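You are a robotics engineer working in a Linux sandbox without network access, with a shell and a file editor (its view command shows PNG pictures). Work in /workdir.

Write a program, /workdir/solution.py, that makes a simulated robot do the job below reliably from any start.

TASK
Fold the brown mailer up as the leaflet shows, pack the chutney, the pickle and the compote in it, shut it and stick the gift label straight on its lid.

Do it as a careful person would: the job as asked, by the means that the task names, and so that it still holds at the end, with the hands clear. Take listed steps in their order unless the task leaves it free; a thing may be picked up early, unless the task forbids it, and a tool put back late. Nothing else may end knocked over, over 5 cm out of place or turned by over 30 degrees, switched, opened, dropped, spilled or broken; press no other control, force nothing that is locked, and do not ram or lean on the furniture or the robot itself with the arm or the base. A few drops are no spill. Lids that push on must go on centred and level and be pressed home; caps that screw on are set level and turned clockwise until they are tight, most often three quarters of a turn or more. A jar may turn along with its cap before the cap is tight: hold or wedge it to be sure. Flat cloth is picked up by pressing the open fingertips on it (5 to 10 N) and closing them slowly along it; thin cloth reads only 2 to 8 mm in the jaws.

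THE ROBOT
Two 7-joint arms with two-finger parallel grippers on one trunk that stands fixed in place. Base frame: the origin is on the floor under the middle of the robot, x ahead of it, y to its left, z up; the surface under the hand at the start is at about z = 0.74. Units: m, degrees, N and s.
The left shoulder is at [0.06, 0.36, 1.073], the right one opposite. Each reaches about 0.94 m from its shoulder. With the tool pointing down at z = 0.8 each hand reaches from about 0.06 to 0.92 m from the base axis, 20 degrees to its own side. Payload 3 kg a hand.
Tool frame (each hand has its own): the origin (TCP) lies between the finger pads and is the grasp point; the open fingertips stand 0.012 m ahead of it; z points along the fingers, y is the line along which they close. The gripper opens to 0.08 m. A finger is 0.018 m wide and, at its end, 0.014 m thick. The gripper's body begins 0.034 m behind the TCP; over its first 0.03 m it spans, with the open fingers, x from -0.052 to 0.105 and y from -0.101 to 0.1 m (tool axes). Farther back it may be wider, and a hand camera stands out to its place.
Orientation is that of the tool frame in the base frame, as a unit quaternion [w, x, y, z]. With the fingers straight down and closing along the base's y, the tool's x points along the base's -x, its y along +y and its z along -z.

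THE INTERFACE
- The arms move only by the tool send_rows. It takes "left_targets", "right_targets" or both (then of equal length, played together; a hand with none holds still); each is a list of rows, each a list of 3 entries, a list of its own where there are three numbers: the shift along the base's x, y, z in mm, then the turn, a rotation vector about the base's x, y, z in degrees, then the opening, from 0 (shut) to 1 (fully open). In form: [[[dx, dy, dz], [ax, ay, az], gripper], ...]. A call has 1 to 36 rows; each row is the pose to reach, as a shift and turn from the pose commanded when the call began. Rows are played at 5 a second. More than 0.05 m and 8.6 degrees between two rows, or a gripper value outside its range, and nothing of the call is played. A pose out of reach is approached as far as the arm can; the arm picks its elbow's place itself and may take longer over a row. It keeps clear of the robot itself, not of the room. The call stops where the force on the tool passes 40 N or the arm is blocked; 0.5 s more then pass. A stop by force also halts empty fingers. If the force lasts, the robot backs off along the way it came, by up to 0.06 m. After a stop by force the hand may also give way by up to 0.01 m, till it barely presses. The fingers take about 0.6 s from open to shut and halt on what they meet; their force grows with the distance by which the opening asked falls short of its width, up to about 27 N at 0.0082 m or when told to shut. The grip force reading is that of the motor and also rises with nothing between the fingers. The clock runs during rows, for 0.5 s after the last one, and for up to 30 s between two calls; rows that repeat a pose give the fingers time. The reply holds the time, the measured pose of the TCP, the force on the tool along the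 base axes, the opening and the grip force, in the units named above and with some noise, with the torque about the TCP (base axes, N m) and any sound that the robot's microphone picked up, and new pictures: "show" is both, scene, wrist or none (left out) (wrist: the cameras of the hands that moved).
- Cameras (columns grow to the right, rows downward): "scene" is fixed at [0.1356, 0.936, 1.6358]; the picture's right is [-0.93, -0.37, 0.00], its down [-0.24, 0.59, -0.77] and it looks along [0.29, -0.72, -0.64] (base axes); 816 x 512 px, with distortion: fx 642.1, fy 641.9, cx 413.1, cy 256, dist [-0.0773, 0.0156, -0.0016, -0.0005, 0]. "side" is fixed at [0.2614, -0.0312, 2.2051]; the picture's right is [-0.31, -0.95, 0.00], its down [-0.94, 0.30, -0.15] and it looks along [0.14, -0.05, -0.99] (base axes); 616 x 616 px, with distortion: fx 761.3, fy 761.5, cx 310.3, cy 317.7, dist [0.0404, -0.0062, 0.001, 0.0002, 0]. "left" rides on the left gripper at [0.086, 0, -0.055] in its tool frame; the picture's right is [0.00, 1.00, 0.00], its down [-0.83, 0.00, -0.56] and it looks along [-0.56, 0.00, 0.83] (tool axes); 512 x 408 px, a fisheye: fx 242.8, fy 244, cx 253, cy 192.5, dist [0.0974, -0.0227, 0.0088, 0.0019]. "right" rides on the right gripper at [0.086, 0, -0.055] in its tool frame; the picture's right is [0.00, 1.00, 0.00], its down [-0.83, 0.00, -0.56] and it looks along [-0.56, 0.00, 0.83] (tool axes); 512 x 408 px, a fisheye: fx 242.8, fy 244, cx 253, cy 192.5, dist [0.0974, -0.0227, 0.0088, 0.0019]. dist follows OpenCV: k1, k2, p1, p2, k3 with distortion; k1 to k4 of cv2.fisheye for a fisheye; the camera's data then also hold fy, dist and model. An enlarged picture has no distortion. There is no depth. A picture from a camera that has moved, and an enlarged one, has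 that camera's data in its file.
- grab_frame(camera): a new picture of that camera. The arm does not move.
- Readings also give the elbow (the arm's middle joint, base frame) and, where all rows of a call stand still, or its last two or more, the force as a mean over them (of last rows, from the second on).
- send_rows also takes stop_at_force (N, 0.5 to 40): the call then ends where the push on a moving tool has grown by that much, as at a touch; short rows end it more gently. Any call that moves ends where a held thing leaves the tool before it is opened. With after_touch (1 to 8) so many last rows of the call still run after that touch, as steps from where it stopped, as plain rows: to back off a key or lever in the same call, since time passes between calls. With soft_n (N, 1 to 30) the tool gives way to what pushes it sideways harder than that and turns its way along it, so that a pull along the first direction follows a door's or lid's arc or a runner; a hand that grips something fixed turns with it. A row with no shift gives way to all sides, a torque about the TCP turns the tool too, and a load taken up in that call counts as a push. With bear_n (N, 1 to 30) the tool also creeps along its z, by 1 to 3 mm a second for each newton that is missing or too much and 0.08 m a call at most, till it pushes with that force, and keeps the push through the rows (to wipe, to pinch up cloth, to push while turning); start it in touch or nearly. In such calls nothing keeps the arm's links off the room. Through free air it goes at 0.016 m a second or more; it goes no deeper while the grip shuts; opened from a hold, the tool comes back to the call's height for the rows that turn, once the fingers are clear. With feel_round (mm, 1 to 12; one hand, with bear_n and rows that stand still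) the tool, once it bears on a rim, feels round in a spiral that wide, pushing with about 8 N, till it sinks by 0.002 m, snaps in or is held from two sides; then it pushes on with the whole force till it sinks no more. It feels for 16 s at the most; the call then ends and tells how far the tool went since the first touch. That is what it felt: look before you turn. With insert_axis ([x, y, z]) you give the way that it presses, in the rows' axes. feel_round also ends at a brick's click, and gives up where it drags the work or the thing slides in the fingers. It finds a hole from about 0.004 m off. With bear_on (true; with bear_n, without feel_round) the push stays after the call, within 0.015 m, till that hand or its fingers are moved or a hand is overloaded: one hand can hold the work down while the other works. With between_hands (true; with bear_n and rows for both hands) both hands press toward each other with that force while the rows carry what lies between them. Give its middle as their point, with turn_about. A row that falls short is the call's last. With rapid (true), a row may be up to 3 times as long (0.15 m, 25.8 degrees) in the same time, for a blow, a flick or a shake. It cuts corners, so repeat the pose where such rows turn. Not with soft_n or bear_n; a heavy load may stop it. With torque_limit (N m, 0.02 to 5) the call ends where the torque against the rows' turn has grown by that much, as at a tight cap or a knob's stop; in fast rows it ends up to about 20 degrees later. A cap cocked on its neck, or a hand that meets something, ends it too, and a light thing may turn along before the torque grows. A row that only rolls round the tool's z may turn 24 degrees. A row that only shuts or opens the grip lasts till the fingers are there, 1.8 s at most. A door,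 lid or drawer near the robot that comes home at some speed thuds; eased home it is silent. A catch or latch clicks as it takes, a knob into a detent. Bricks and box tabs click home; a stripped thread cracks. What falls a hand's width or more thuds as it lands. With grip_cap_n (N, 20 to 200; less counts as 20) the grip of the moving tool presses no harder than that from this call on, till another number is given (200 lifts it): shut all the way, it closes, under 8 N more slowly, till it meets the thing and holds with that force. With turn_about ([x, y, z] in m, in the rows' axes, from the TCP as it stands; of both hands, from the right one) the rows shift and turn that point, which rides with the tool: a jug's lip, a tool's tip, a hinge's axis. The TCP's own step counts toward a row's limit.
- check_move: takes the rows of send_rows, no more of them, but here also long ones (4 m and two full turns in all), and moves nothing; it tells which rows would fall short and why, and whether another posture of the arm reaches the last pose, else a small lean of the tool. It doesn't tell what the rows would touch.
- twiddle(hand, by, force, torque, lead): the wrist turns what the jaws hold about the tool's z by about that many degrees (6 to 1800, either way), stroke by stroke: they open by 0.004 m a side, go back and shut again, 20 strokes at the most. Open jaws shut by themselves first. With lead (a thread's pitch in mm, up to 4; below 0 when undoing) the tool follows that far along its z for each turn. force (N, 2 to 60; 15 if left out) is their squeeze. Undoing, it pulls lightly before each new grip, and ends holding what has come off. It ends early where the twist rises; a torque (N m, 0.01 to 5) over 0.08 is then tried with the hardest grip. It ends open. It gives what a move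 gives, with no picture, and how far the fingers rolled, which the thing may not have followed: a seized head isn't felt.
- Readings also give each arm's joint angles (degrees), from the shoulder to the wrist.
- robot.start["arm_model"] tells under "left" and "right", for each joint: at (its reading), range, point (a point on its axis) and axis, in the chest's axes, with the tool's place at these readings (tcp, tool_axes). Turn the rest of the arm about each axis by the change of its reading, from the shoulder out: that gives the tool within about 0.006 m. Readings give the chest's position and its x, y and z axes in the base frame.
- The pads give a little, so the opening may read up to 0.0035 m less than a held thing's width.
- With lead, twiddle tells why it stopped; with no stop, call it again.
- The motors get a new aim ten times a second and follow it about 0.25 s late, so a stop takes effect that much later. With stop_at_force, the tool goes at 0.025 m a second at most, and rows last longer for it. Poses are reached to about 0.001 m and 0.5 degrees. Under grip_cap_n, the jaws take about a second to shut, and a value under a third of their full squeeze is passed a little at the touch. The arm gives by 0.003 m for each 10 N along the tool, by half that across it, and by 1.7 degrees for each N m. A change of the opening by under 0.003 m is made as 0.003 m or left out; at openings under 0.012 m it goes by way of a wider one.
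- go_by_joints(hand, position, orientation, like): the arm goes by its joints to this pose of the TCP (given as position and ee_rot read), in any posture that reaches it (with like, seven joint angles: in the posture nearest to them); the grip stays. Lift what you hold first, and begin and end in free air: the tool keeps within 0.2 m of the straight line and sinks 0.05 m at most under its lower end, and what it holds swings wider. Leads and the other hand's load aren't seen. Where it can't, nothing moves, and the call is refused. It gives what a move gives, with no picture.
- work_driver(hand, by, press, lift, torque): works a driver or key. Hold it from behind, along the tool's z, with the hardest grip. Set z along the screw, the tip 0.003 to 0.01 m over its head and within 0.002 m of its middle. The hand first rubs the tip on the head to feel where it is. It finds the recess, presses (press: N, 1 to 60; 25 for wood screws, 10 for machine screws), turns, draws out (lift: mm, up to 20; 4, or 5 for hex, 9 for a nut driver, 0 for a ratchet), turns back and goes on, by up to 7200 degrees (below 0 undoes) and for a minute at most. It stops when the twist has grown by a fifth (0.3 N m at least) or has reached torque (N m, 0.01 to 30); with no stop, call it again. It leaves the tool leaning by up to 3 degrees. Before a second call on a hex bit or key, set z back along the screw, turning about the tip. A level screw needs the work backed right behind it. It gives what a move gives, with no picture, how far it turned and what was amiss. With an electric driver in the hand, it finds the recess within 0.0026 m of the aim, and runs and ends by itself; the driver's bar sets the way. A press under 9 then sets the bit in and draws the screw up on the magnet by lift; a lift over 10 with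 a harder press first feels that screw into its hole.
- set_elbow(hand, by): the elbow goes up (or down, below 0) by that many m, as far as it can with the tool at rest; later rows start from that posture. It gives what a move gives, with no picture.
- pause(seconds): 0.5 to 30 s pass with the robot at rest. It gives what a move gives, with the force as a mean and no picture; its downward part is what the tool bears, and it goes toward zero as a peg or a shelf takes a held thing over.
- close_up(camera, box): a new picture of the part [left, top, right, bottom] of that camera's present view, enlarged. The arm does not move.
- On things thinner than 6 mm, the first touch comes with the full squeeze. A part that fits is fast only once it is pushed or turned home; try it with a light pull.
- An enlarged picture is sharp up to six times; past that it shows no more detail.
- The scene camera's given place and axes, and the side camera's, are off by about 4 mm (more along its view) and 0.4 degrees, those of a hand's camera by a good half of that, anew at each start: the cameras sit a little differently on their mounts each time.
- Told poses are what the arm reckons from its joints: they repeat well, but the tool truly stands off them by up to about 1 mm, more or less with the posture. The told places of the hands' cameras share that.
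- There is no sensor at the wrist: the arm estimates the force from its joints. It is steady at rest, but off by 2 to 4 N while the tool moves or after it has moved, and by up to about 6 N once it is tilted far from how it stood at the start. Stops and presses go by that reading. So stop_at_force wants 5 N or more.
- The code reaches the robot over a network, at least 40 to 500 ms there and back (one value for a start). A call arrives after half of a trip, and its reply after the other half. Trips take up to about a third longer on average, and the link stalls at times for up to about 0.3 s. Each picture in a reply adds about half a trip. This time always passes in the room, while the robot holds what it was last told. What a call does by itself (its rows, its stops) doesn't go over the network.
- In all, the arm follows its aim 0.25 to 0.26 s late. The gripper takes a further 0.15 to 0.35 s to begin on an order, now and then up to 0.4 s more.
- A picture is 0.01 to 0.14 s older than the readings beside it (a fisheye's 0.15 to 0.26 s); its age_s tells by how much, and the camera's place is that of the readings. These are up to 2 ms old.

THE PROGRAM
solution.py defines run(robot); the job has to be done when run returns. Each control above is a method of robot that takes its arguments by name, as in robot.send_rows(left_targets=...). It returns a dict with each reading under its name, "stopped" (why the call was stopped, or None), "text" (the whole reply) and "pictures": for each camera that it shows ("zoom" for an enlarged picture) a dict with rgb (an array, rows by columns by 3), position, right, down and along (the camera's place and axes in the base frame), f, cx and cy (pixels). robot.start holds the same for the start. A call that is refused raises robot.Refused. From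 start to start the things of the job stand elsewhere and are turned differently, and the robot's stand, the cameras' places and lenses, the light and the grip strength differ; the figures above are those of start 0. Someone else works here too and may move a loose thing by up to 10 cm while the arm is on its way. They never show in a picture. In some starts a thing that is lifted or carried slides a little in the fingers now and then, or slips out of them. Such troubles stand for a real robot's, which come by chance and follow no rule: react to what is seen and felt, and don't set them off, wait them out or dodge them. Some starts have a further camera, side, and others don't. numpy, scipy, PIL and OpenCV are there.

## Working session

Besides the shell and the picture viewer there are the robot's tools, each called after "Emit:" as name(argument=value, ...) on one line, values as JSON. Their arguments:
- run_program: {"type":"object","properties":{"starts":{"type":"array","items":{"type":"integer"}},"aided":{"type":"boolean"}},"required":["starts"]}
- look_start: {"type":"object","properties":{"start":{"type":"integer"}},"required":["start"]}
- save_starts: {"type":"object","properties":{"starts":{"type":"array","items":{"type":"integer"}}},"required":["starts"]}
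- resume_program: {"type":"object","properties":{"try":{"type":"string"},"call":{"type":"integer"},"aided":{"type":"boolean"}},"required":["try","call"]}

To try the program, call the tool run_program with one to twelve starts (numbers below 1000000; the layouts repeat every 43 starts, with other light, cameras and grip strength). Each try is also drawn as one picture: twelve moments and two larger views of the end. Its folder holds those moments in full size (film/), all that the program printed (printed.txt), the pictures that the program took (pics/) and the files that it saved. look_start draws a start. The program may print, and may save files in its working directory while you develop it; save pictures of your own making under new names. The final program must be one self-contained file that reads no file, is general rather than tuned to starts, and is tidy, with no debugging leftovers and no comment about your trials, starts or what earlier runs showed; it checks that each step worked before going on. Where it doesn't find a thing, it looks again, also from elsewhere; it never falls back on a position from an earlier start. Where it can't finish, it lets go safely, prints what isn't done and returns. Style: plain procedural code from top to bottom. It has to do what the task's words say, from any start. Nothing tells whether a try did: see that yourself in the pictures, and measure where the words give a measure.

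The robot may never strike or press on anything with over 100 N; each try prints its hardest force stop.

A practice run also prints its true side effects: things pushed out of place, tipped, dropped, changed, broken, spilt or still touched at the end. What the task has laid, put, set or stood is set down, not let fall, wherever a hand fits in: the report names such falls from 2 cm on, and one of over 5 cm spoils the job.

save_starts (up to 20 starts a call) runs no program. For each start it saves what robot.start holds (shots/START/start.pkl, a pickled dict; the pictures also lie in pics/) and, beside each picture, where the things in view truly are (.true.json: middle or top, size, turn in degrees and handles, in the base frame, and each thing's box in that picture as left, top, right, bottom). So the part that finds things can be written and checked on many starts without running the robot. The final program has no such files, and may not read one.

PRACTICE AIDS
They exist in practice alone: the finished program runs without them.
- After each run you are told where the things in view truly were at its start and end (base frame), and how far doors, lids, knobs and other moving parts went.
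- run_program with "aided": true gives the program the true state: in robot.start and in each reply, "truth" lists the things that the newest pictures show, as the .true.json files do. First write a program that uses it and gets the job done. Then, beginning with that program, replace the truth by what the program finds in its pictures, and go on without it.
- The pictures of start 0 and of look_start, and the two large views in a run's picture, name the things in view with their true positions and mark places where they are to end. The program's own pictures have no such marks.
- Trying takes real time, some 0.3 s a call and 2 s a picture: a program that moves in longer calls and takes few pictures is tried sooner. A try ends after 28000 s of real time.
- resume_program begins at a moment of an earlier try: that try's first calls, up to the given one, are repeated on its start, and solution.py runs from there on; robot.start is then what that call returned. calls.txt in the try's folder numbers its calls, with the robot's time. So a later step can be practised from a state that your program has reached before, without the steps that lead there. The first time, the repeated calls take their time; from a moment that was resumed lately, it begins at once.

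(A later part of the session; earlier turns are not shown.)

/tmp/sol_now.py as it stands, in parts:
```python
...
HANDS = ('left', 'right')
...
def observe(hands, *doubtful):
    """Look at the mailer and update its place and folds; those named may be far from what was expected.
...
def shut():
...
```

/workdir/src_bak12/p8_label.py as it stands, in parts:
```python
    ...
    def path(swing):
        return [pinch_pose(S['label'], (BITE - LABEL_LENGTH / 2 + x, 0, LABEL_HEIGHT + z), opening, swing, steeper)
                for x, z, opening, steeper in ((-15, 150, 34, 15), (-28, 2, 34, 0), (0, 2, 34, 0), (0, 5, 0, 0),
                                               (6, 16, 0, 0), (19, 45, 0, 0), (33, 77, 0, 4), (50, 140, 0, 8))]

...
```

```bash
cd /workdir && ls runs/131_start389 && ls runs/131_start389/pics | wc -l && ls runs/131_start389/pics | tail -60 | tr '\n' ' ' && echo && tail -5 runs/131_start389/calls.txt && cat runs/131_start389/pics/$(ls runs/131_start389/pics | grep json | tail -1) | head -40
```

```text
calls.txt
film
film.png
pics
printed.txt
solution.py
174
348_right.json 348_right.png 368_right.json 368_right.png 372_left.json 372_left.png 383_right.json 383_right.png 387_left.json 387_left.png 391_left.json 391_left.png 394_left.json 394_left.png 400_right.json 400_right.png 409_left.json 409_left.png 416_left.json 416_left.png 420_left.json 420_left.png 423_left.json 423_left.png 430_right.json 430_right.png 438_left.json 438_left.png 445_left.json 445_left.png 449_left.json 449_left.png 452_left.json 452_left.png 459_right.json 459_right.png 467_left.json 467_left.png 470_left.json 470_left.png 471_right.json 471_right.png 511_left.json 511_left.png 519_right.json 519_right.png 527_right.json 527_right.png 535_right.json 535_right.png 538_left.json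 538_left.png 555_left.json 555_left.png 557_left.json 557_left.png 577_left.json 577_left.png 579_left.json 579_left.png 
522 909.9 s send_rows
523 911.0 s pause
524 911.2 s grab_frame
525 912.6 s pause
526 912.7 s grab_frame
{"position": [0.4062, 0.0344, 0.9957], "right": [0.0159, 0.9999, 0.0049], "down": [0.8268, -0.0159, 0.5622], "along": [0.5622, -0.0048, -0.8269], "f": 242.8, "cx": 253.0, "cy": 192.5, "fy": 244.0, "dist": [0.0974, -0.0227, 0.0088, 0.0019], "model": "fisheye", "age_s": 0.23}
```

```bash
cd /workdir && cat > tools/tray.py <<'E'
import sys, glob, os, json
import numpy as np
from PIL import Image, ImageDraw
run = sys.argv[1]
tiles = []
for d in sorted(glob.glob(f'runs/{run}_start*')):
    pics = sorted(glob.glob(d + '/pics/*.png'))
    names = [os.path.basename(p) for p in pics]
    # the last pair of consecutive left+right pictures is observe(HANDS) at the beginning of shut()
    idx = [i for i in range(len(names) - 1) if 'left' in names[i] and 'right' in names[i + 1]
           and int(names[i + 1][:3]) == int(names[i][:3]) + 1]
    i = idx[-1] - 1
    im = Image.open(pics[i]).convert('RGB').crop((96, 0, 416, 260))
    ImageDraw.Draw(im).text((4, 4), d.split('_')[-1] + ' ' + names[i], fill=(255, 0, 0))
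    tiles.append(im)
W, H = tiles[0].size
sheet = Image.new('RGB', (W * 4, H * ((len(tiles) + 3) // 4)))
for k, t in enumerate(tiles):
    sheet.paste(t, (k % 4 * W, k // 4 * H))
sheet.save(f'view/tray_{run}.png')
E
python3 tools/tray.py 131
```

```text
(no output)
```

View /workdir/view/tray_131.png

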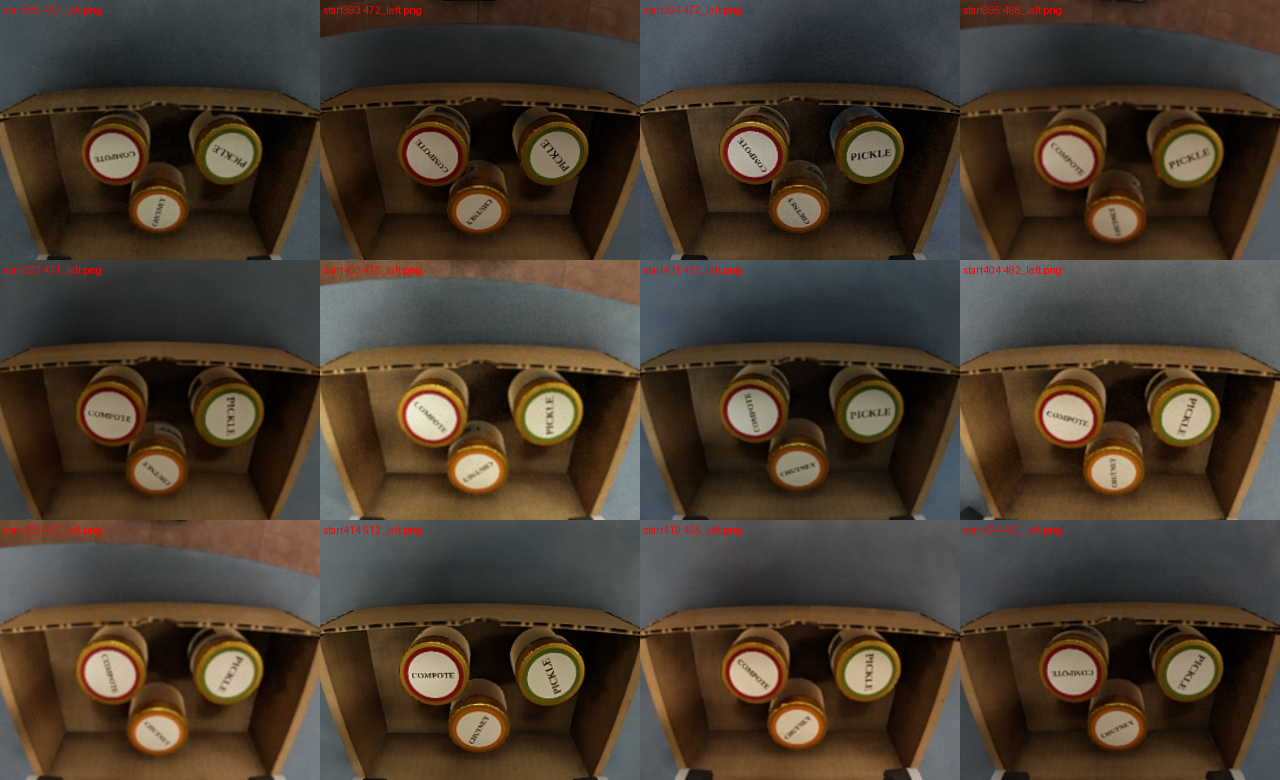

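View /workdir/runs/131_start424/film.png

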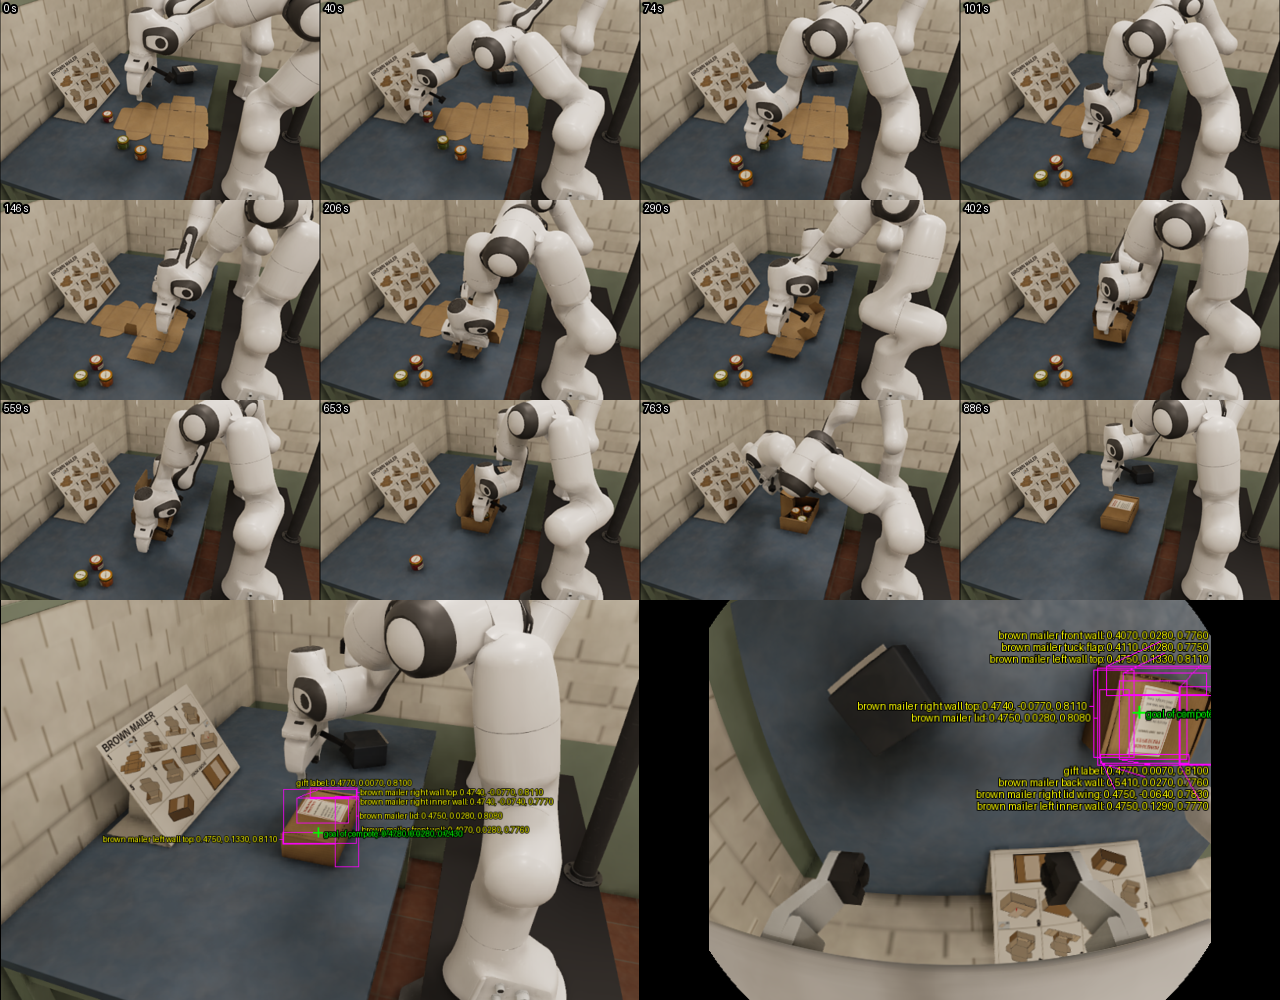

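Emit:
run_program(starts=[434,441,445,448,449,452,453,456,458,459])

```text
start 434: the program ran to its end; ended at 896 s after 570 calls; force stops 0; side effects: none; picture: runs/132_start434/film.png
truly, at the start (base frame, m): brown mailer middle [0.453, -0.19, 0.741], turned -69.0 degrees; chutney middle [0.414, 0.269, 0.762], turned 12.0 degrees; brown mailer inside top [0.457, -0.188, 0.743], turned -69.0 degrees; pickle middle [0.596, 0.181, 0.762], turned -105.0 degrees; compote middle [0.581, 0.092, 0.762], turned -99.0 degrees; gift label middle [0.663, -0.473, 0.815], turned -57.0 degrees; brown mailer right outer wall middle [0.505, -0.323, 0.741], turned to 0.0 degrees (shut 90.0, open 0.0); brown mailer right wall top middle [0.519, -0.358, 0.741], turned to 0.0 degrees (shut 90.0, open 0.0); brown mailer right inner wall middle [0.532, -0.393, 0.741], turned to 0.0 degrees (shut 90.0, open 0.0); brown mailer right front ear middle [0.409, -0.352, 0.741], turned to -0.0 degrees (shut 90.0, open 0.0); brown mailer right back ear middle [0.595, -0.279, 0.741], turned to 0.0 degrees (shut 90.0, open 0.0); label feeder middle [0.685, -0.459, 0.777], turned -57.0 degrees; brown mailer front wall middle [0.359, -0.226, 0.741], turned to 0.0 degrees (shut 90.0, open 0.0); brown mailer back wall middle [0.547, -0.153, 0.741], turned to -0.0 degrees (shut 90.0, open 0.0); brown mailer left lid wing middle [0.596, -0.002, 0.741], turned to 0.0 degrees (shut 90.0, open 0.0); brown mailer right lid wing middle [0.686, -0.231, 0.741], turned to 0.0 degrees (shut 90.0, open 0.0)
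truly, at the end (base frame, m): brown mailer middle [0.454, -0.002, 0.741], turned -92.0 degrees; chutney middle [0.485, 0.0, 0.765], turned 12.0 degrees; brown mailer inside top [0.458, -0.002, 0.743], turned -92.0 degrees; pickle middle [0.43, 0.057, 0.765], turned -105.0 degrees; compote middle [0.429, -0.031, 0.765], turned -101.0 degrees; gift label middle [0.456, -0.019, 0.81], turned -92.0 degrees; brown mailer lid middle [0.455, -0.002, 0.808], turned to 91.5 degrees (shut 90.0, open 0.0); brown mailer back wall middle [0.52, -0.004, 0.776], turned to 90.6 degrees (shut 90.0, open 0.0); brown mailer right wall top middle [0.451, -0.107, 0.811], turned to 86.7 degrees (shut 90.0, open 0.0); brown mailer left wall top middle [0.457, 0.103, 0.811], turned to 87.0 degrees (shut 90.0, open 0.0); brown mailer right lid wing middle [0.452, -0.099, 0.782], turned to 89.2 degrees (shut 90.0, open 0.0); brown mailer left lid wing middle [0.458, 0.094, 0.782], turned to 92.4 degrees (shut 90.0, open 0.0); brown mailer tuck flap middle [0.39, 0.0, 0.775], turned to 88.1 degrees (shut 90.0, open 0.0); brown mailer front wall middle [0.387, 0.0, 0.776], turned to 89.4 degrees (shut 90.0, open 0.0); brown mailer right inner wall middle [0.451, -0.103, 0.777], turned to 92.7 degrees (shut 90.0, open 0.0); brown mailer left inner wall middle [0.457, 0.099, 0.777], turned to 92.4 degrees (shut 90.0, open 0.0)
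truly, parts that move: brown mailer right outer wall turns from 90 (shut) to 0 (open) degrees: 0 at the start, 0 to 90.4 on the way, 89.6 at the end; brown mailer right wall top turns from 90 (shut) to 0 (open) degrees: 0 at the start, -0.3 to 89.2 on the way, 86.7 at the end; brown mailer right inner wall turns from 90 (shut) to 0 (open) degrees: 0 at the start, 0 to 140.2 on the way, 92.7 at the end; brown mailer right front ear turns from 90 (shut) to 0 (open) degrees: -0 at the start, -0 to 172 on the way, 89.6 at the end; brown mailer right back ear turns from 90 (shut) to 0 (open) degrees: 0 at the start, 0 to 172 on the way, 89.6 at the end; brown mailer front wall turns from 90 (shut) to 0 (open) degrees: 0 at the start, 0 to 90.9 on the way, 89.4 at the end; brown mailer back wall turns from 90 (shut) to 0 (open) degrees: -0 at the start, -0 to 91.7 on the way, 90.6 at the end; brown mailer left lid wing turns from 90 (shut) to 0 (open) degrees: 0 at the start, -2.2 to 172 on the way, 92.4 at the end
The mailer is folded, packed, shut and labelled.

start 441: the program ran to its end; ended at 941 s after 533 calls; force stops 1, the hardest at 40 N; side effects: none; picture: runs/132_start441/film.png
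truly, at the start (base frame, m): brown mailer middle [0.522, 0.047, 0.741], turned -105.0 degrees; chutney middle [0.723, 0.395, 0.762], turned -167.0 degrees; brown mailer inside top [0.526, 0.046, 0.743], turned -105.0 degrees; pickle middle [0.623, 0.314, 0.762], turned 71.0 degrees; compote middle [0.717, 0.213, 0.762], turned -59.0 degrees; gift label middle [0.608, -0.358, 0.815], turned -111.0 degrees; label feeder middle [0.633, -0.368, 0.777], turned -111.0 degrees; brown mailer right back ear middle [0.585, -0.108, 0.741], turned to 0.0 degrees (shut 90.0, open 0.0); brown mailer right lid wing middle [0.686, -0.122, 0.741], turned to 0.0 degrees (shut 90.0, open 0.0); brown mailer left inner wall middle [0.577, 0.258, 0.741], turned to 0.0 degrees (shut 90.0, open 0.0); brown mailer right inner wall middle [0.467, -0.164, 0.741], turned to 0.0 degrees (shut 90.0, open 0.0); brown mailer right wall top middle [0.477, -0.128, 0.741], turned to 0.0 degrees (shut 90.0, open 0.0); brown mailer left wall top middle [0.568, 0.222, 0.741], turned to 0.0 degrees (shut 90.0, open 0.0); brown mailer left front ear middle [0.459, 0.203, 0.741], turned to -0.0 degrees (shut 90.0, open 0.0); brown mailer right outer wall middle [0.486, -0.091, 0.741], turned to 0.0 degrees (shut 90.0, open 0.0); brown mailer left outer wall middle [0.558, 0.186, 0.741], turned to 0.0 degrees (shut 90.0, open 0.0)
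truly, at the end (base frame, m): brown mailer middle [0.459, 0.03, 0.741], turned -90.0 degrees; chutney middle [0.485, 0.032, 0.765], turned -164.0 degrees; brown mailer inside top [0.463, 0.03, 0.743], turned -90.0 degrees; pickle middle [0.433, 0.085, 0.765], turned 73.0 degrees; compote middle [0.436, -0.003, 0.765], turned -58.0 degrees; gift label middle [0.462, 0.007, 0.81], turned -89.0 degrees; brown mailer lid middle [0.46, 0.03, 0.808], turned to 91.5 degrees (shut 90.0, open 0.0); brown mailer back wall middle [0.525, 0.03, 0.776], turned to 90.6 degrees (shut 90.0, open 0.0); brown mailer right wall top middle [0.46, -0.075, 0.811], turned to 85.3 degrees (shut 90.0, open 0.0); brown mailer left wall top middle [0.458, 0.135, 0.811], turned to 86.1 degrees (shut 90.0, open 0.0); brown mailer left lid wing middle [0.459, 0.125, 0.782], turned to 93.8 degrees (shut 90.0, open 0.0); brown mailer right lid wing middle [0.461, -0.068, 0.782], turned to 89.2 degrees (shut 90.0, open 0.0); brown mailer tuck flap middle [0.396, 0.029, 0.775], turned to 88.1 degrees (shut 90.0, open 0.0); brown mailer front wall middle [0.392, 0.029, 0.776], turned to 89.4 degrees (shut 90.0, open 0.0); brown mailer right inner wall middle [0.46, -0.072, 0.777], turned to 94.1 degrees (shut 90.0, open 0.0); brown mailer left inner wall middle [0.458, 0.131, 0.777], turned to 93.2 degrees (shut 90.0, open 0.0)
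truly, parts that move: brown mailer right back ear turns from 90 (shut) to 0 (open) degrees: 0 at the start, 0 to 172 on the way, 89.6 at the end; brown mailer right lid wing turns from 90 (shut) to 0 (open) degrees: 0 at the start, -7.4 to 172 on the way, 89.2 at the end; brown mailer left inner wall turns from 90 (shut) to 0 (open) degrees: 0 at the start, 0 to 140.3 on the way, 93.2 at the end; brown mailer right inner wall turns from 90 (shut) to 0 (open) degrees: 0 at the start, 0 to 140 on the way, 94.1 at the end; brown mailer right wall top turns from 90 (shut) to 0 (open) degrees: 0 at the start, -0.4 to 88.3 on the way, 85.3 at the end; brown mailer left wall top turns from 90 (shut) to 0 (open) degrees: 0 at the start, -0.4 to 89.2 on the way, 86.1 at the end; brown mailer left front ear turns from 90 (shut) to 0 (open) degrees: -0 at the start, -0 to 172 on the way, 89.6 at the end; brown mailer right outer wall turns from 90 (shut) to 0 (open) degrees: 0 at the start, 0 to 90.4 on the way, 89.6 at the end
The mailer is folded, packed, shut and labelled.

start 445: the program ran to its end; ended at 858 s after 533 calls; force stops 1, the hardest at 40 N; side effects: none; picture: runs/132_start445/film.png
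truly, at the start (base frame, m): brown mailer middle [0.522, -0.123, 0.741], turned -67.0 degrees; chutney middle [0.382, 0.266, 0.762], turned 127.0 degrees; brown mailer inside top [0.526, -0.121, 0.743], turned -67.0 degrees; pickle middle [0.566, 0.194, 0.762], turned 164.0 degrees; compote middle [0.675, 0.153, 0.762], turned 93.0 degrees; gift label middle [0.626, -0.436, 0.815], turned -126.0 degrees; brown mailer left lid wing middle [0.66, 0.069, 0.741], turned to 0.0 degrees (shut 90.0, open 0.0); brown mailer left back ear middle [0.561, 0.04, 0.741], turned to 0.0 degrees (shut 90.0, open 0.0); brown mailer right outer wall middle [0.577, -0.255, 0.741], turned to 0.0 degrees (shut 90.0, open 0.0); brown mailer right front ear middle [0.482, -0.286, 0.741], turned to -0.0 degrees (shut 90.0, open 0.0); brown mailer right wall top middle [0.592, -0.289, 0.741], turned to 0.0 degrees (shut 90.0, open 0.0); brown mailer front wall middle [0.429, -0.162, 0.741], turned to 0.0 degrees (shut 90.0, open 0.0); brown mailer tuck flap middle [0.795, -0.008, 0.741], turned to -0.0 degrees (shut 90.0, open 0.0); brown mailer lid middle [0.707, -0.045, 0.741], turned to -0.0 degrees (shut 90.0, open 0.0); brown mailer right inner wall middle [0.606, -0.324, 0.741], turned to 0.0 degrees (shut 90.0, open 0.0); brown mailer right back ear middle [0.666, -0.209, 0.741], turned to 0.0 degrees (shut 90.0, open 0.0)
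truly, at the end (base frame, m): brown mailer middle [0.475, 0.014, 0.741], turned -90.0 degrees; chutney middle [0.503, 0.018, 0.765], turned 127.0 degrees; brown mailer inside top [0.479, 0.014, 0.743], turned -90.0 degrees; pickle middle [0.45, 0.075, 0.765], turned 166.0 degrees; compote middle [0.45, -0.015, 0.765], turned 93.0 degrees; gift label middle [0.479, -0.006, 0.81], turned -90.0 degrees; brown mailer lid middle [0.476, 0.014, 0.808], turned to 91.4 degrees (shut 90.0, open 0.0); brown mailer back wall middle [0.541, 0.015, 0.776], turned to 90.6 degrees (shut 90.0, open 0.0); brown mailer left wall top middle [0.475, 0.12, 0.811], turned to 87.1 degrees (shut 90.0, open 0.0); brown mailer right wall top middle [0.475, -0.091, 0.811], turned to 85.4 degrees (shut 90.0, open 0.0); brown mailer right lid wing middle [0.476, -0.078, 0.782], turned to 99.5 degrees (shut 90.0, open 0.0); brown mailer left lid wing middle [0.475, 0.11, 0.782], turned to 93.2 degrees (shut 90.0, open 0.0); brown mailer tuck flap middle [0.411, 0.014, 0.775], turned to 88.2 degrees (shut 90.0, open 0.0); brown mailer front wall middle [0.408, 0.014, 0.776], turned to 89.4 degrees (shut 90.0, open 0.0); brown mailer left inner wall middle [0.475, 0.116, 0.777], turned to 92.3 degrees (shut 90.0, open 0.0); brown mailer right inner wall middle [0.475, -0.087, 0.777], turned to 94.0 degrees (shut 90.0, open 0.0)
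truly, parts that move: brown mailer left lid wing turns from 90 (shut) to 0 (open) degrees: 0 at the start, -2.2 to 172 on the way, 93.2 at the end; brown mailer left back ear turns from 90 (shut) to 0 (open) degrees: 0 at the start, 0 to 172 on the way, 89.6 at the end; brown mailer right outer wall turns from 90 (shut) to 0 (open) degrees: 0 at the start, 0 to 90.4 on the way, 89.6 at the end; brown mailer right front ear turns from 90 (shut) to 0 (open) degrees: -0 at the start, -0 to 172 on the way, 89.6 at the end; brown mailer right wall top turns from 90 (shut) to 0 (open) degrees: 0 at the start, -0.3 to 88.3 on the way, 85.4 at the end; brown mailer front wall turns from 90 (shut) to 0 (open) degrees: 0 at the start, 0 to 90.7 on the way, 89.4 at the end; brown mailer tuck flap turns from 90 (shut) to 0 (open) degrees: -0 at the start, -0.8 to 116.1 on the way, 88.2 at the end; brown mailer lid turns from 90 (shut) to 0 (open) degrees: -0 at the start, -1.1 to 91.5 on the way, 91.4 at the end
The mailer is folded, packed, shut and labelled.

start 448: the program ran to its end; ended at 880 s after 531 calls; force stops 2, the hardest at 40 N; side effects: none; picture: runs/132_start448/film.png
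truly, at the start (base frame, m): brown mailer middle [0.538, -0.155, 0.741], turned -96.0 degrees; chutney middle [0.487, 0.249, 0.762], turned -167.0 degrees; brown mailer inside top [0.542, -0.155, 0.743], turned -96.0 degrees; pickle middle [0.574, 0.173, 0.762], turned 157.0 degrees; compote middle [0.697, 0.089, 0.762], turned 70.0 degrees; gift label middle [0.603, -0.486, 0.815], turned -72.0 degrees; brown mailer right wall top middle [0.518, -0.334, 0.741], turned to 0.0 degrees (shut 90.0, open 0.0); brown mailer right outer wall middle [0.522, -0.297, 0.741], turned to 0.0 degrees (shut 90.0, open 0.0); brown mailer right front ear middle [0.424, -0.278, 0.741], turned to -0.0 degrees (shut 90.0, open 0.0); brown mailer right inner wall middle [0.514, -0.371, 0.741], turned to 0.0 degrees (shut 90.0, open 0.0); brown mailer right back ear middle [0.622, -0.3, 0.741], turned to 0.0 degrees (shut 90.0, open 0.0); brown mailer front wall middle [0.438, -0.144, 0.741], turned to 0.0 degrees (shut 90.0, open 0.0); label feeder middle [0.627, -0.478, 0.777], turned -72.0 degrees; brown mailer back wall middle [0.639, -0.166, 0.741], turned to -0.0 degrees (shut 90.0, open 0.0); brown mailer right lid wing middle [0.725, -0.299, 0.741], turned to 0.0 degrees (shut 90.0, open 0.0); brown mailer left inner wall middle [0.562, 0.062, 0.741], turned to 0.0 degrees (shut 90.0, open 0.0)
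truly, at the end (base frame, m): brown mailer middle [0.473, 0.014, 0.741], turned -86.0 degrees; chutney middle [0.502, 0.018, 0.765], turned -161.0 degrees; brown mailer inside top [0.477, 0.014, 0.743], turned -86.0 degrees; pickle middle [0.444, 0.068, 0.765], turned -168.0 degrees; compote middle [0.452, -0.02, 0.765], turned 74.0 degrees; gift label middle [0.475, -0.006, 0.81], turned -86.0 degrees; brown mailer lid middle [0.474, 0.014, 0.808], turned to 91.5 degrees (shut 90.0, open 0.0); brown mailer back wall middle [0.539, 0.018, 0.776], turned to 90.6 degrees (shut 90.0, open 0.0); brown mailer right wall top middle [0.48, -0.091, 0.811], turned to 88.0 degrees (shut 90.0, open 0.0); brown mailer left wall top middle [0.466, 0.119, 0.811], turned to 86.2 degrees (shut 90.0, open 0.0); brown mailer right lid wing middle [0.48, -0.08, 0.782], turned to 97.4 degrees (shut 90.0, open 0.0); brown mailer left lid wing middle [0.467, 0.11, 0.782], turned to 91.7 degrees (shut 90.0, open 0.0); brown mailer tuck flap middle [0.41, 0.009, 0.775], turned to 88.1 degrees (shut 90.0, open 0.0); brown mailer front wall middle [0.407, 0.009, 0.776], turned to 89.4 degrees (shut 90.0, open 0.0); brown mailer right inner wall middle [0.48, -0.087, 0.777], turned to 91.4 degrees (shut 90.0, open 0.0); brown mailer left inner wall middle [0.466, 0.115, 0.777], turned to 93.1 degrees (shut 90.0, open 0.0)
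truly, parts that move: brown mailer right wall top turns from 90 (shut) to 0 (open) degrees: 0 at the start, -0.3 to 89.3 on the way, 88 at the end; brown mailer right outer wall turns from 90 (shut) to 0 (open) degrees: 0 at the start, 0 to 90.4 on the way, 89.6 at the end; brown mailer right front ear turns from 90 (shut) to 0 (open) degrees: -0 at the start, -0 to 172 on the way, 89.6 at the end; brown mailer right inner wall turns from 90 (shut) to 0 (open) degrees: 0 at the start, 0 to 139.7 on the way, 91.4 at the end; brown mailer right back ear turns from 90 (shut) to 0 (open) degrees: 0 at the start, 0 to 172 on the way, 89.6 at the end; brown mailer front wall turns from 90 (shut) to 0 (open) degrees: 0 at the start, 0 to 90.6 on the way, 89.4 at the end; brown mailer back wall turns from 90 (shut) to 0 (open) degrees: -0 at the start, -0 to 92 on the way, 90.6 at the end; brown mailer right lid wing turns from 90 (shut) to 0 (open) degrees: 0 at the start, -10 to 172 on the way, 97.4 at the end
The mailer is folded, packed, shut and labelled.

start 449: the program ran to its end; ended at 937 s after 527 calls; force stops 1, the hardest at 40 N; side effects: none; picture: runs/132_start449/film.png
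truly, at the start (base frame, m): brown mailer middle [0.48, 0.063, 0.741], turned -88.0 degrees; chutney middle [0.431, 0.378, 0.762], turned -180.0 degrees; brown mailer inside top [0.484, 0.063, 0.743], turned -88.0 degrees; pickle middle [0.79, 0.25, 0.762], turned -25.0 degrees; compote middle [0.635, 0.305, 0.762], turned 60.0 degrees; gift label middle [0.763, -0.293, 0.815], turned -78.0 degrees; brown mailer left inner wall middle [0.472, 0.281, 0.741], turned to 0.0 degrees (shut 90.0, open 0.0); brown mailer left wall top middle [0.473, 0.243, 0.741], turned to 0.0 degrees (shut 90.0, open 0.0); brown mailer left front ear middle [0.375, 0.194, 0.741], turned to -0.0 degrees (shut 90.0, open 0.0); brown mailer left outer wall middle [0.475, 0.205, 0.741], turned to 0.0 degrees (shut 90.0, open 0.0); brown mailer right back ear middle [0.585, -0.069, 0.741], turned to 0.0 degrees (shut 90.0, open 0.0); brown mailer right lid wing middle [0.686, -0.053, 0.741], turned to 0.0 degrees (shut 90.0, open 0.0); label feeder middle [0.788, -0.287, 0.777], turned -78.0 degrees; brown mailer right inner wall middle [0.488, -0.155, 0.741], turned to 0.0 degrees (shut 90.0, open 0.0); brown mailer right wall top middle [0.487, -0.118, 0.741], turned to 0.0 degrees (shut 90.0, open 0.0); brown mailer right outer wall middle [0.485, -0.08, 0.741], turned to 0.0 degrees (shut 90.0, open 0.0)
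truly, at the end (base frame, m): brown mailer middle [0.463, 0.024, 0.741], turned -86.0 degrees; chutney middle [0.492, 0.027, 0.765], turned -174.0 degrees; brown mailer inside top [0.467, 0.025, 0.743], turned -86.0 degrees; pickle middle [0.433, 0.077, 0.765], turned -22.0 degrees; compote middle [0.442, -0.012, 0.765], turned 66.0 degrees; gift label middle [0.467, 0.005, 0.81], turned -85.0 degrees; brown mailer lid middle [0.463, 0.024, 0.808], turned to 91.5 degrees (shut 90.0, open 0.0); brown mailer back wall middle [0.529, 0.029, 0.776], turned to 90.6 degrees (shut 90.0, open 0.0); brown mailer left wall top middle [0.455, 0.129, 0.811], turned to 86.4 degrees (shut 90.0, open 0.0); brown mailer right wall top middle [0.47, -0.081, 0.811], turned to 87.8 degrees (shut 90.0, open 0.0); brown mailer right lid wing middle [0.47, -0.067, 0.783], turned to 101.5 degrees (shut 90.0, open 0.0); brown mailer left lid wing middle [0.456, 0.12, 0.782], turned to 93.0 degrees (shut 90.0, open 0.0); brown mailer tuck flap middle [0.399, 0.02, 0.775], turned to 88.1 degrees (shut 90.0, open 0.0); brown mailer front wall middle [0.396, 0.019, 0.776], turned to 89.4 degrees (shut 90.0, open 0.0); brown mailer left inner wall middle [0.455, 0.125, 0.777], turned to 93.0 degrees (shut 90.0, open 0.0); brown mailer right inner wall middle [0.47, -0.077, 0.777], turned to 91.6 degrees (shut 90.0, open 0.0)
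truly, parts that move: brown mailer left inner wall turns from 90 (shut) to 0 (open) degrees: 0 at the start, 0 to 140.5 on the way, 93 at the end; brown mailer left wall top turns from 90 (shut) to 0 (open) degrees: 0 at the start, -0.4 to 89.3 on the way, 86.4 at the end; brown mailer left front ear turns from 90 (shut) to 0 (open) degrees: -0 at the start, -0 to 172 on the way, 89.6 at the end; brown mailer left outer wall turns from 90 (shut) to 0 (open) degrees: 0 at the start, 0 to 90.4 on the way, 89.6 at the end; brown mailer right back ear turns from 90 (shut) to 0 (open) degrees: 0 at the start, 0 to 172 on the way, 89.6 at the end; brown mailer right lid wing turns from 90 (shut) to 0 (open) degrees: 0 at the start, -6.2 to 172 on the way, 101.5 at the end; brown mailer right inner wall turns from 90 (shut) to 0 (open) degrees: 0 at the start, 0 to 139.9 on the way, 91.6 at the end; brown mailer right wall top turns from 90 (shut) to 0 (open) degrees: 0 at the start, -0.3 to 89.1 on the way, 87.8 at the end
The mailer is folded, packed, shut and labelled.

start 452: the program ran to its end; ended at 906 s after 537 calls; force stops 1, the hardest at 40 N; side effects: none; picture: runs/132_start452/film.png
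truly, at the start (base frame, m): brown mailer middle [0.417, -0.013, 0.741], turned -95.0 degrees; chutney middle [0.339, 0.35, 0.762], turned 77.0 degrees; brown mailer inside top [0.421, -0.013, 0.743], turned -95.0 degrees; pickle middle [0.31, 0.259, 0.762], turned 166.0 degrees; compote middle [0.572, 0.323, 0.762], turned 159.0 degrees; gift label middle [0.519, -0.395, 0.815], turned -51.0 degrees; brown mailer right lid wing middle [0.608, -0.152, 0.741], turned to 0.0 degrees (shut 90.0, open 0.0); brown mailer lid middle [0.617, -0.029, 0.741], turned to -0.0 degrees (shut 90.0, open 0.0); brown mailer right back ear middle [0.506, -0.156, 0.741], turned to 0.0 degrees (shut 90.0, open 0.0); brown mailer back wall middle [0.518, -0.021, 0.741], turned to -0.0 degrees (shut 90.0, open 0.0); brown mailer tuck flap middle [0.713, -0.037, 0.741], turned to -0.0 degrees (shut 90.0, open 0.0); brown mailer right outer wall middle [0.406, -0.155, 0.741], turned to 0.0 degrees (shut 90.0, open 0.0); brown mailer right wall top middle [0.403, -0.193, 0.741], turned to 0.0 degrees (shut 90.0, open 0.0); brown mailer left lid wing middle [0.628, 0.093, 0.741], turned to 0.0 degrees (shut 90.0, open 0.0); brown mailer right inner wall middle [0.399, -0.23, 0.741], turned to 0.0 degrees (shut 90.0, open 0.0); brown mailer left back ear middle [0.528, 0.114, 0.741], turned to 0.0 degrees (shut 90.0, open 0.0)
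truly, at the end (base frame, m): brown mailer middle [0.457, 0.034, 0.741], turned -92.0 degrees; chutney middle [0.485, 0.035, 0.765], turned 76.0 degrees; brown mailer inside top [0.461, 0.034, 0.743], turned -92.0 degrees; pickle middle [0.434, 0.091, 0.765], turned 168.0 degrees; compote middle [0.432, 0.003, 0.765], turned 157.0 degrees; gift label middle [0.46, 0.012, 0.81], turned -92.0 degrees; brown mailer lid middle [0.458, 0.034, 0.808], turned to 91.5 degrees (shut 90.0, open 0.0); brown mailer back wall middle [0.524, 0.032, 0.776], turned to 90.5 degrees (shut 90.0, open 0.0); brown mailer right wall top middle [0.454, -0.071, 0.811], turned to 85.1 degrees (shut 90.0, open 0.0); brown mailer left wall top middle [0.461, 0.139, 0.811], turned to 87.9 degrees (shut 90.0, open 0.0); brown mailer left lid wing middle [0.461, 0.129, 0.782], turned to 94.5 degrees (shut 90.0, open 0.0); brown mailer right lid wing middle [0.455, -0.063, 0.782], turned to 89.2 degrees (shut 90.0, open 0.0); brown mailer tuck flap middle [0.394, 0.036, 0.775], turned to 88.1 degrees (shut 90.0, open 0.0); brown mailer front wall middle [0.391, 0.036, 0.776], turned to 89.4 degrees (shut 90.0, open 0.0); brown mailer right inner wall middle [0.454, -0.067, 0.777], turned to 94.3 degrees (shut 90.0, open 0.0); brown mailer left inner wall middle [0.461, 0.135, 0.777], turned to 91.5 degrees (shut 90.0, open 0.0)
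truly, parts that move: brown mailer right lid wing turns from 90 (shut) to 0 (open) degrees: 0 at the start, -3.6 to 172 on the way, 89.2 at the end; brown mailer lid turns from 90 (shut) to 0 (open) degrees: -0 at the start, -1.1 to 91.5 on the way, 91.5 at the end; brown mailer right back ear turns from 90 (shut) to 0 (open) degrees: 0 at the start, 0 to 172 on the way, 89.6 at the end; brown mailer back wall turns from 90 (shut) to 0 (open) degrees: -0 at the start, -0 to 92 on the way, 90.5 at the end; brown mailer tuck flap turns from 90 (shut) to 0 (open) degrees: -0 at the start, -0.5 to 116.2 on the way, 88.1 at the end; brown mailer right outer wall turns from 90 (shut) to 0 (open) degrees: 0 at the start, 0 to 90.4 on the way, 89.6 at the end; brown mailer right wall top turns from 90 (shut) to 0 (open) degrees: 0 at the start, -2.7 to 89 on the way, 85.1 at the end; brown mailer left lid wing turns from 90 (shut) to 0 (open) degrees: 0 at the start, -2.9 to 172 on the way, 94.5 at the end
The mailer is folded, packed, shut and labelled.

start 453: the program ran to its end; ended at 852 s after 540 calls; force stops 0; side effects: none; picture: runs/132_start453/film.png
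truly, at the start (base frame, m): brown mailer middle [0.462, -0.092, 0.741], turned -101.0 degrees; chutney middle [0.485, 0.23, 0.762], turned -102.0 degrees; brown mailer inside top [0.466, -0.092, 0.743], turned -101.0 degrees; pickle middle [0.677, 0.186, 0.762], turned 172.0 degrees; compote middle [0.386, 0.281, 0.762], turned -58.0 degrees; gift label middle [0.693, -0.358, 0.815], turned -122.0 degrees; brown mailer back wall middle [0.561, -0.11, 0.741], turned to -0.0 degrees (shut 90.0, open 0.0); brown mailer right back ear middle [0.534, -0.243, 0.741], turned to 0.0 degrees (shut 90.0, open 0.0); brown mailer right outer wall middle [0.435, -0.232, 0.741], turned to 0.0 degrees (shut 90.0, open 0.0); brown mailer lid middle [0.659, -0.129, 0.741], turned to -0.0 degrees (shut 90.0, open 0.0); brown mailer left inner wall middle [0.502, 0.123, 0.741], turned to 0.0 degrees (shut 90.0, open 0.0); brown mailer right lid wing middle [0.637, -0.25, 0.741], turned to 0.0 degrees (shut 90.0, open 0.0); brown mailer right wall top middle [0.428, -0.269, 0.741], turned to 0.0 degrees (shut 90.0, open 0.0); brown mailer left wall top middle [0.495, 0.086, 0.741], turned to 0.0 degrees (shut 90.0, open 0.0); brown mailer left back ear middle [0.585, 0.022, 0.741], turned to 0.0 degrees (shut 90.0, open 0.0); brown mailer right inner wall middle [0.421, -0.306, 0.741], turned to 0.0 degrees (shut 90.0, open 0.0)
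truly, at the end (base frame, m): brown mailer middle [0.47, 0.031, 0.741], turned -86.0 degrees; chutney middle [0.498, 0.035, 0.765], turned -97.0 degrees; brown mailer inside top [0.474, 0.031, 0.743], turned -86.0 degrees; pickle middle [0.439, 0.085, 0.765], turned 161.0 degrees; compote middle [0.447, -0.004, 0.765], turned -54.0 degrees; gift label middle [0.474, 0.009, 0.81], turned -86.0 degrees; brown mailer lid middle [0.471, 0.031, 0.808], turned to 91.5 degrees (shut 90.0, open 0.0); brown mailer back wall middle [0.536, 0.035, 0.776], turned to 90.6 degrees (shut 90.0, open 0.0); brown mailer right wall top middle [0.477, -0.074, 0.811], turned to 88.3 degrees (shut 90.0, open 0.0); brown mailer left wall top middle [0.462, 0.135, 0.811], turned to 86.7 degrees (shut 90.0, open 0.0); brown mailer right lid wing middle [0.477, -0.06, 0.783], turned to 103.0 degrees (shut 90.0, open 0.0); brown mailer left lid wing middle [0.464, 0.126, 0.782], turned to 93.5 degrees (shut 90.0, open 0.0); brown mailer tuck flap middle [0.406, 0.026, 0.775], turned to 88.1 degrees (shut 90.0, open 0.0); brown mailer front wall middle [0.403, 0.026, 0.776], turned to 89.4 degrees (shut 90.0, open 0.0); brown mailer right inner wall middle [0.477, -0.071, 0.777], turned to 91.1 degrees (shut 90.0, open 0.0); brown mailer left inner wall middle [0.463, 0.132, 0.777], turned to 92.7 degrees (shut 90.0, open 0.0)
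truly, parts that move: brown mailer back wall turns from 90 (shut) to 0 (open) degrees: -0 at the start, -0 to 91.9 on the way, 90.6 at the end; brown mailer right back ear turns from 90 (shut) to 0 (open) degrees: 0 at the start, 0 to 172 on the way, 89.6 at the end; brown mailer right outer wall turns from 90 (shut) to 0 (open) degrees: 0 at the start, 0 to 90.4 on the way, 89.6 at the end; brown mailer lid turns from 90 (shut) to 0 (open) degrees: -0 at the start, -0.8 to 91.5 on the way, 91.5 at the end; brown mailer left inner wall turns from 90 (shut) to 0 (open) degrees: 0 at the start, 0 to 140.2 on the way, 92.7 at the end; brown mailer right lid wing turns from 90 (shut) to 0 (open) degrees: 0 at the start, -15 to 172 on the way, 103 at the end; brown mailer right wall top turns from 90 (shut) to 0 (open) degrees: 0 at the start, -0.3 to 89.8 on the way, 88.3 at the end; brown mailer left wall top turns from 90 (shut) to 0 (open) degrees: 0 at the start, -0.3 to 89.2 on the way, 86.7 at the end
The mailer is folded, packed, shut and labelled.

start 456: the program ran to its end; ended at 847 s after 512 calls; force stops 0; side effects: none; picture: runs/132_start456/film.png
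truly, at the start (base frame, m): brown mailer middle [0.485, -0.004, 0.741], turned -100.0 degrees; chutney middle [0.645, 0.257, 0.762], turned 44.0 degrees; brown mailer inside top [0.489, -0.004, 0.743], turned -100.0 degrees; pickle middle [0.607, 0.418, 0.762], turned -74.0 degrees; compote middle [0.446, 0.345, 0.762], turned -117.0 degrees; gift label middle [0.711, -0.304, 0.815], turned -78.0 degrees; brown mailer right back ear middle [0.56, -0.154, 0.741], turned to 0.0 degrees (shut 90.0, open 0.0); brown mailer right lid wing middle [0.663, -0.159, 0.741], turned to 0.0 degrees (shut 90.0, open 0.0); brown mailer right outer wall middle [0.461, -0.145, 0.741], turned to 0.0 degrees (shut 90.0, open 0.0); brown mailer right wall top middle [0.454, -0.182, 0.741], turned to 0.0 degrees (shut 90.0, open 0.0); brown mailer left inner wall middle [0.522, 0.211, 0.741], turned to 0.0 degrees (shut 90.0, open 0.0); brown mailer back wall middle [0.585, -0.021, 0.741], turned to -0.0 degrees (shut 90.0, open 0.0); brown mailer right inner wall middle [0.448, -0.219, 0.741], turned to 0.0 degrees (shut 90.0, open 0.0); brown mailer lid middle [0.682, -0.038, 0.741], turned to -0.0 degrees (shut 90.0, open 0.0); brown mailer left wall top middle [0.516, 0.175, 0.741], turned to 0.0 degrees (shut 90.0, open 0.0); label feeder middle [0.736, -0.299, 0.777], turned -78.0 degrees
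truly, at the end (base frame, m): brown mailer middle [0.461, 0.033, 0.741], turned -87.0 degrees; chutney middle [0.492, 0.039, 0.765], turned 36.0 degrees; brown mailer inside top [0.465, 0.033, 0.743], turned -87.0 degrees; pickle middle [0.435, 0.09, 0.765], turned -72.0 degrees; compote middle [0.44, 0.001, 0.765], turned -99.0 degrees; gift label middle [0.464, 0.012, 0.81], turned -88.0 degrees; brown mailer lid middle [0.462, 0.033, 0.808], turned to 91.5 degrees (shut 90.0, open 0.0); brown mailer back wall middle [0.527, 0.036, 0.776], turned to 90.6 degrees (shut 90.0, open 0.0); brown mailer right wall top middle [0.467, -0.072, 0.811], turned to 87.8 degrees (shut 90.0, open 0.0); brown mailer left wall top middle [0.456, 0.138, 0.811], turned to 87.9 degrees (shut 90.0, open 0.0); brown mailer left lid wing middle [0.457, 0.129, 0.782], turned to 92.4 degrees (shut 90.0, open 0.0); brown mailer right lid wing middle [0.467, -0.064, 0.782], turned to 89.2 degrees (shut 90.0, open 0.0); brown mailer tuck flap middle [0.398, 0.03, 0.775], turned to 88.1 degrees (shut 90.0, open 0.0); brown mailer front wall middle [0.394, 0.03, 0.776], turned to 89.4 degrees (shut 90.0, open 0.0); brown mailer right inner wall middle [0.466, -0.068, 0.777], turned to 91.6 degrees (shut 90.0, open 0.0); brown mailer left inner wall middle [0.456, 0.134, 0.777], turned to 91.5 degrees (shut 90.0, open 0.0)
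truly, parts that move: brown mailer right back ear turns from 90 (shut) to 0 (open) degrees: 0 at the start, 0 to 172 on the way, 89.6 at the end; brown mailer right lid wing turns from 90 (shut) to 0 (open) degrees: 0 at the start, -8.1 to 172 on the way, 89.2 at the end; brown mailer right outer wall turns from 90 (shut) to 0 (open) degrees: 0 at the start, 0 to 90.4 on the way, 89.6 at the end; brown mailer right wall top turns from 90 (shut) to 0 (open) degrees: 0 at the start, -0.4 to 89 on the way, 87.8 at the end; brown mailer left inner wall turns from 90 (shut) to 0 (open) degrees: 0 at the start, 0 to 140.4 on the way, 91.5 at the end; brown mailer back wall turns from 90 (shut) to 0 (open) degrees: -0 at the start, -0 to 91.4 on the way, 90.6 at the end; brown mailer right inner wall turns from 90 (shut) to 0 (open) degrees: 0 at the start, 0 to 139.7 on the way, 91.6 at the end; brown mailer lid turns from 90 (shut) to 0 (open) degrees: -0 at the start, -1 to 91.5 on the way, 91.5 at the end
The mailer is folded, packed, shut and labelled.

start 458: the program ran to its end; ended at 846 s after 546 calls; force stops 0; side effects: none; picture: runs/132_start458/film.png
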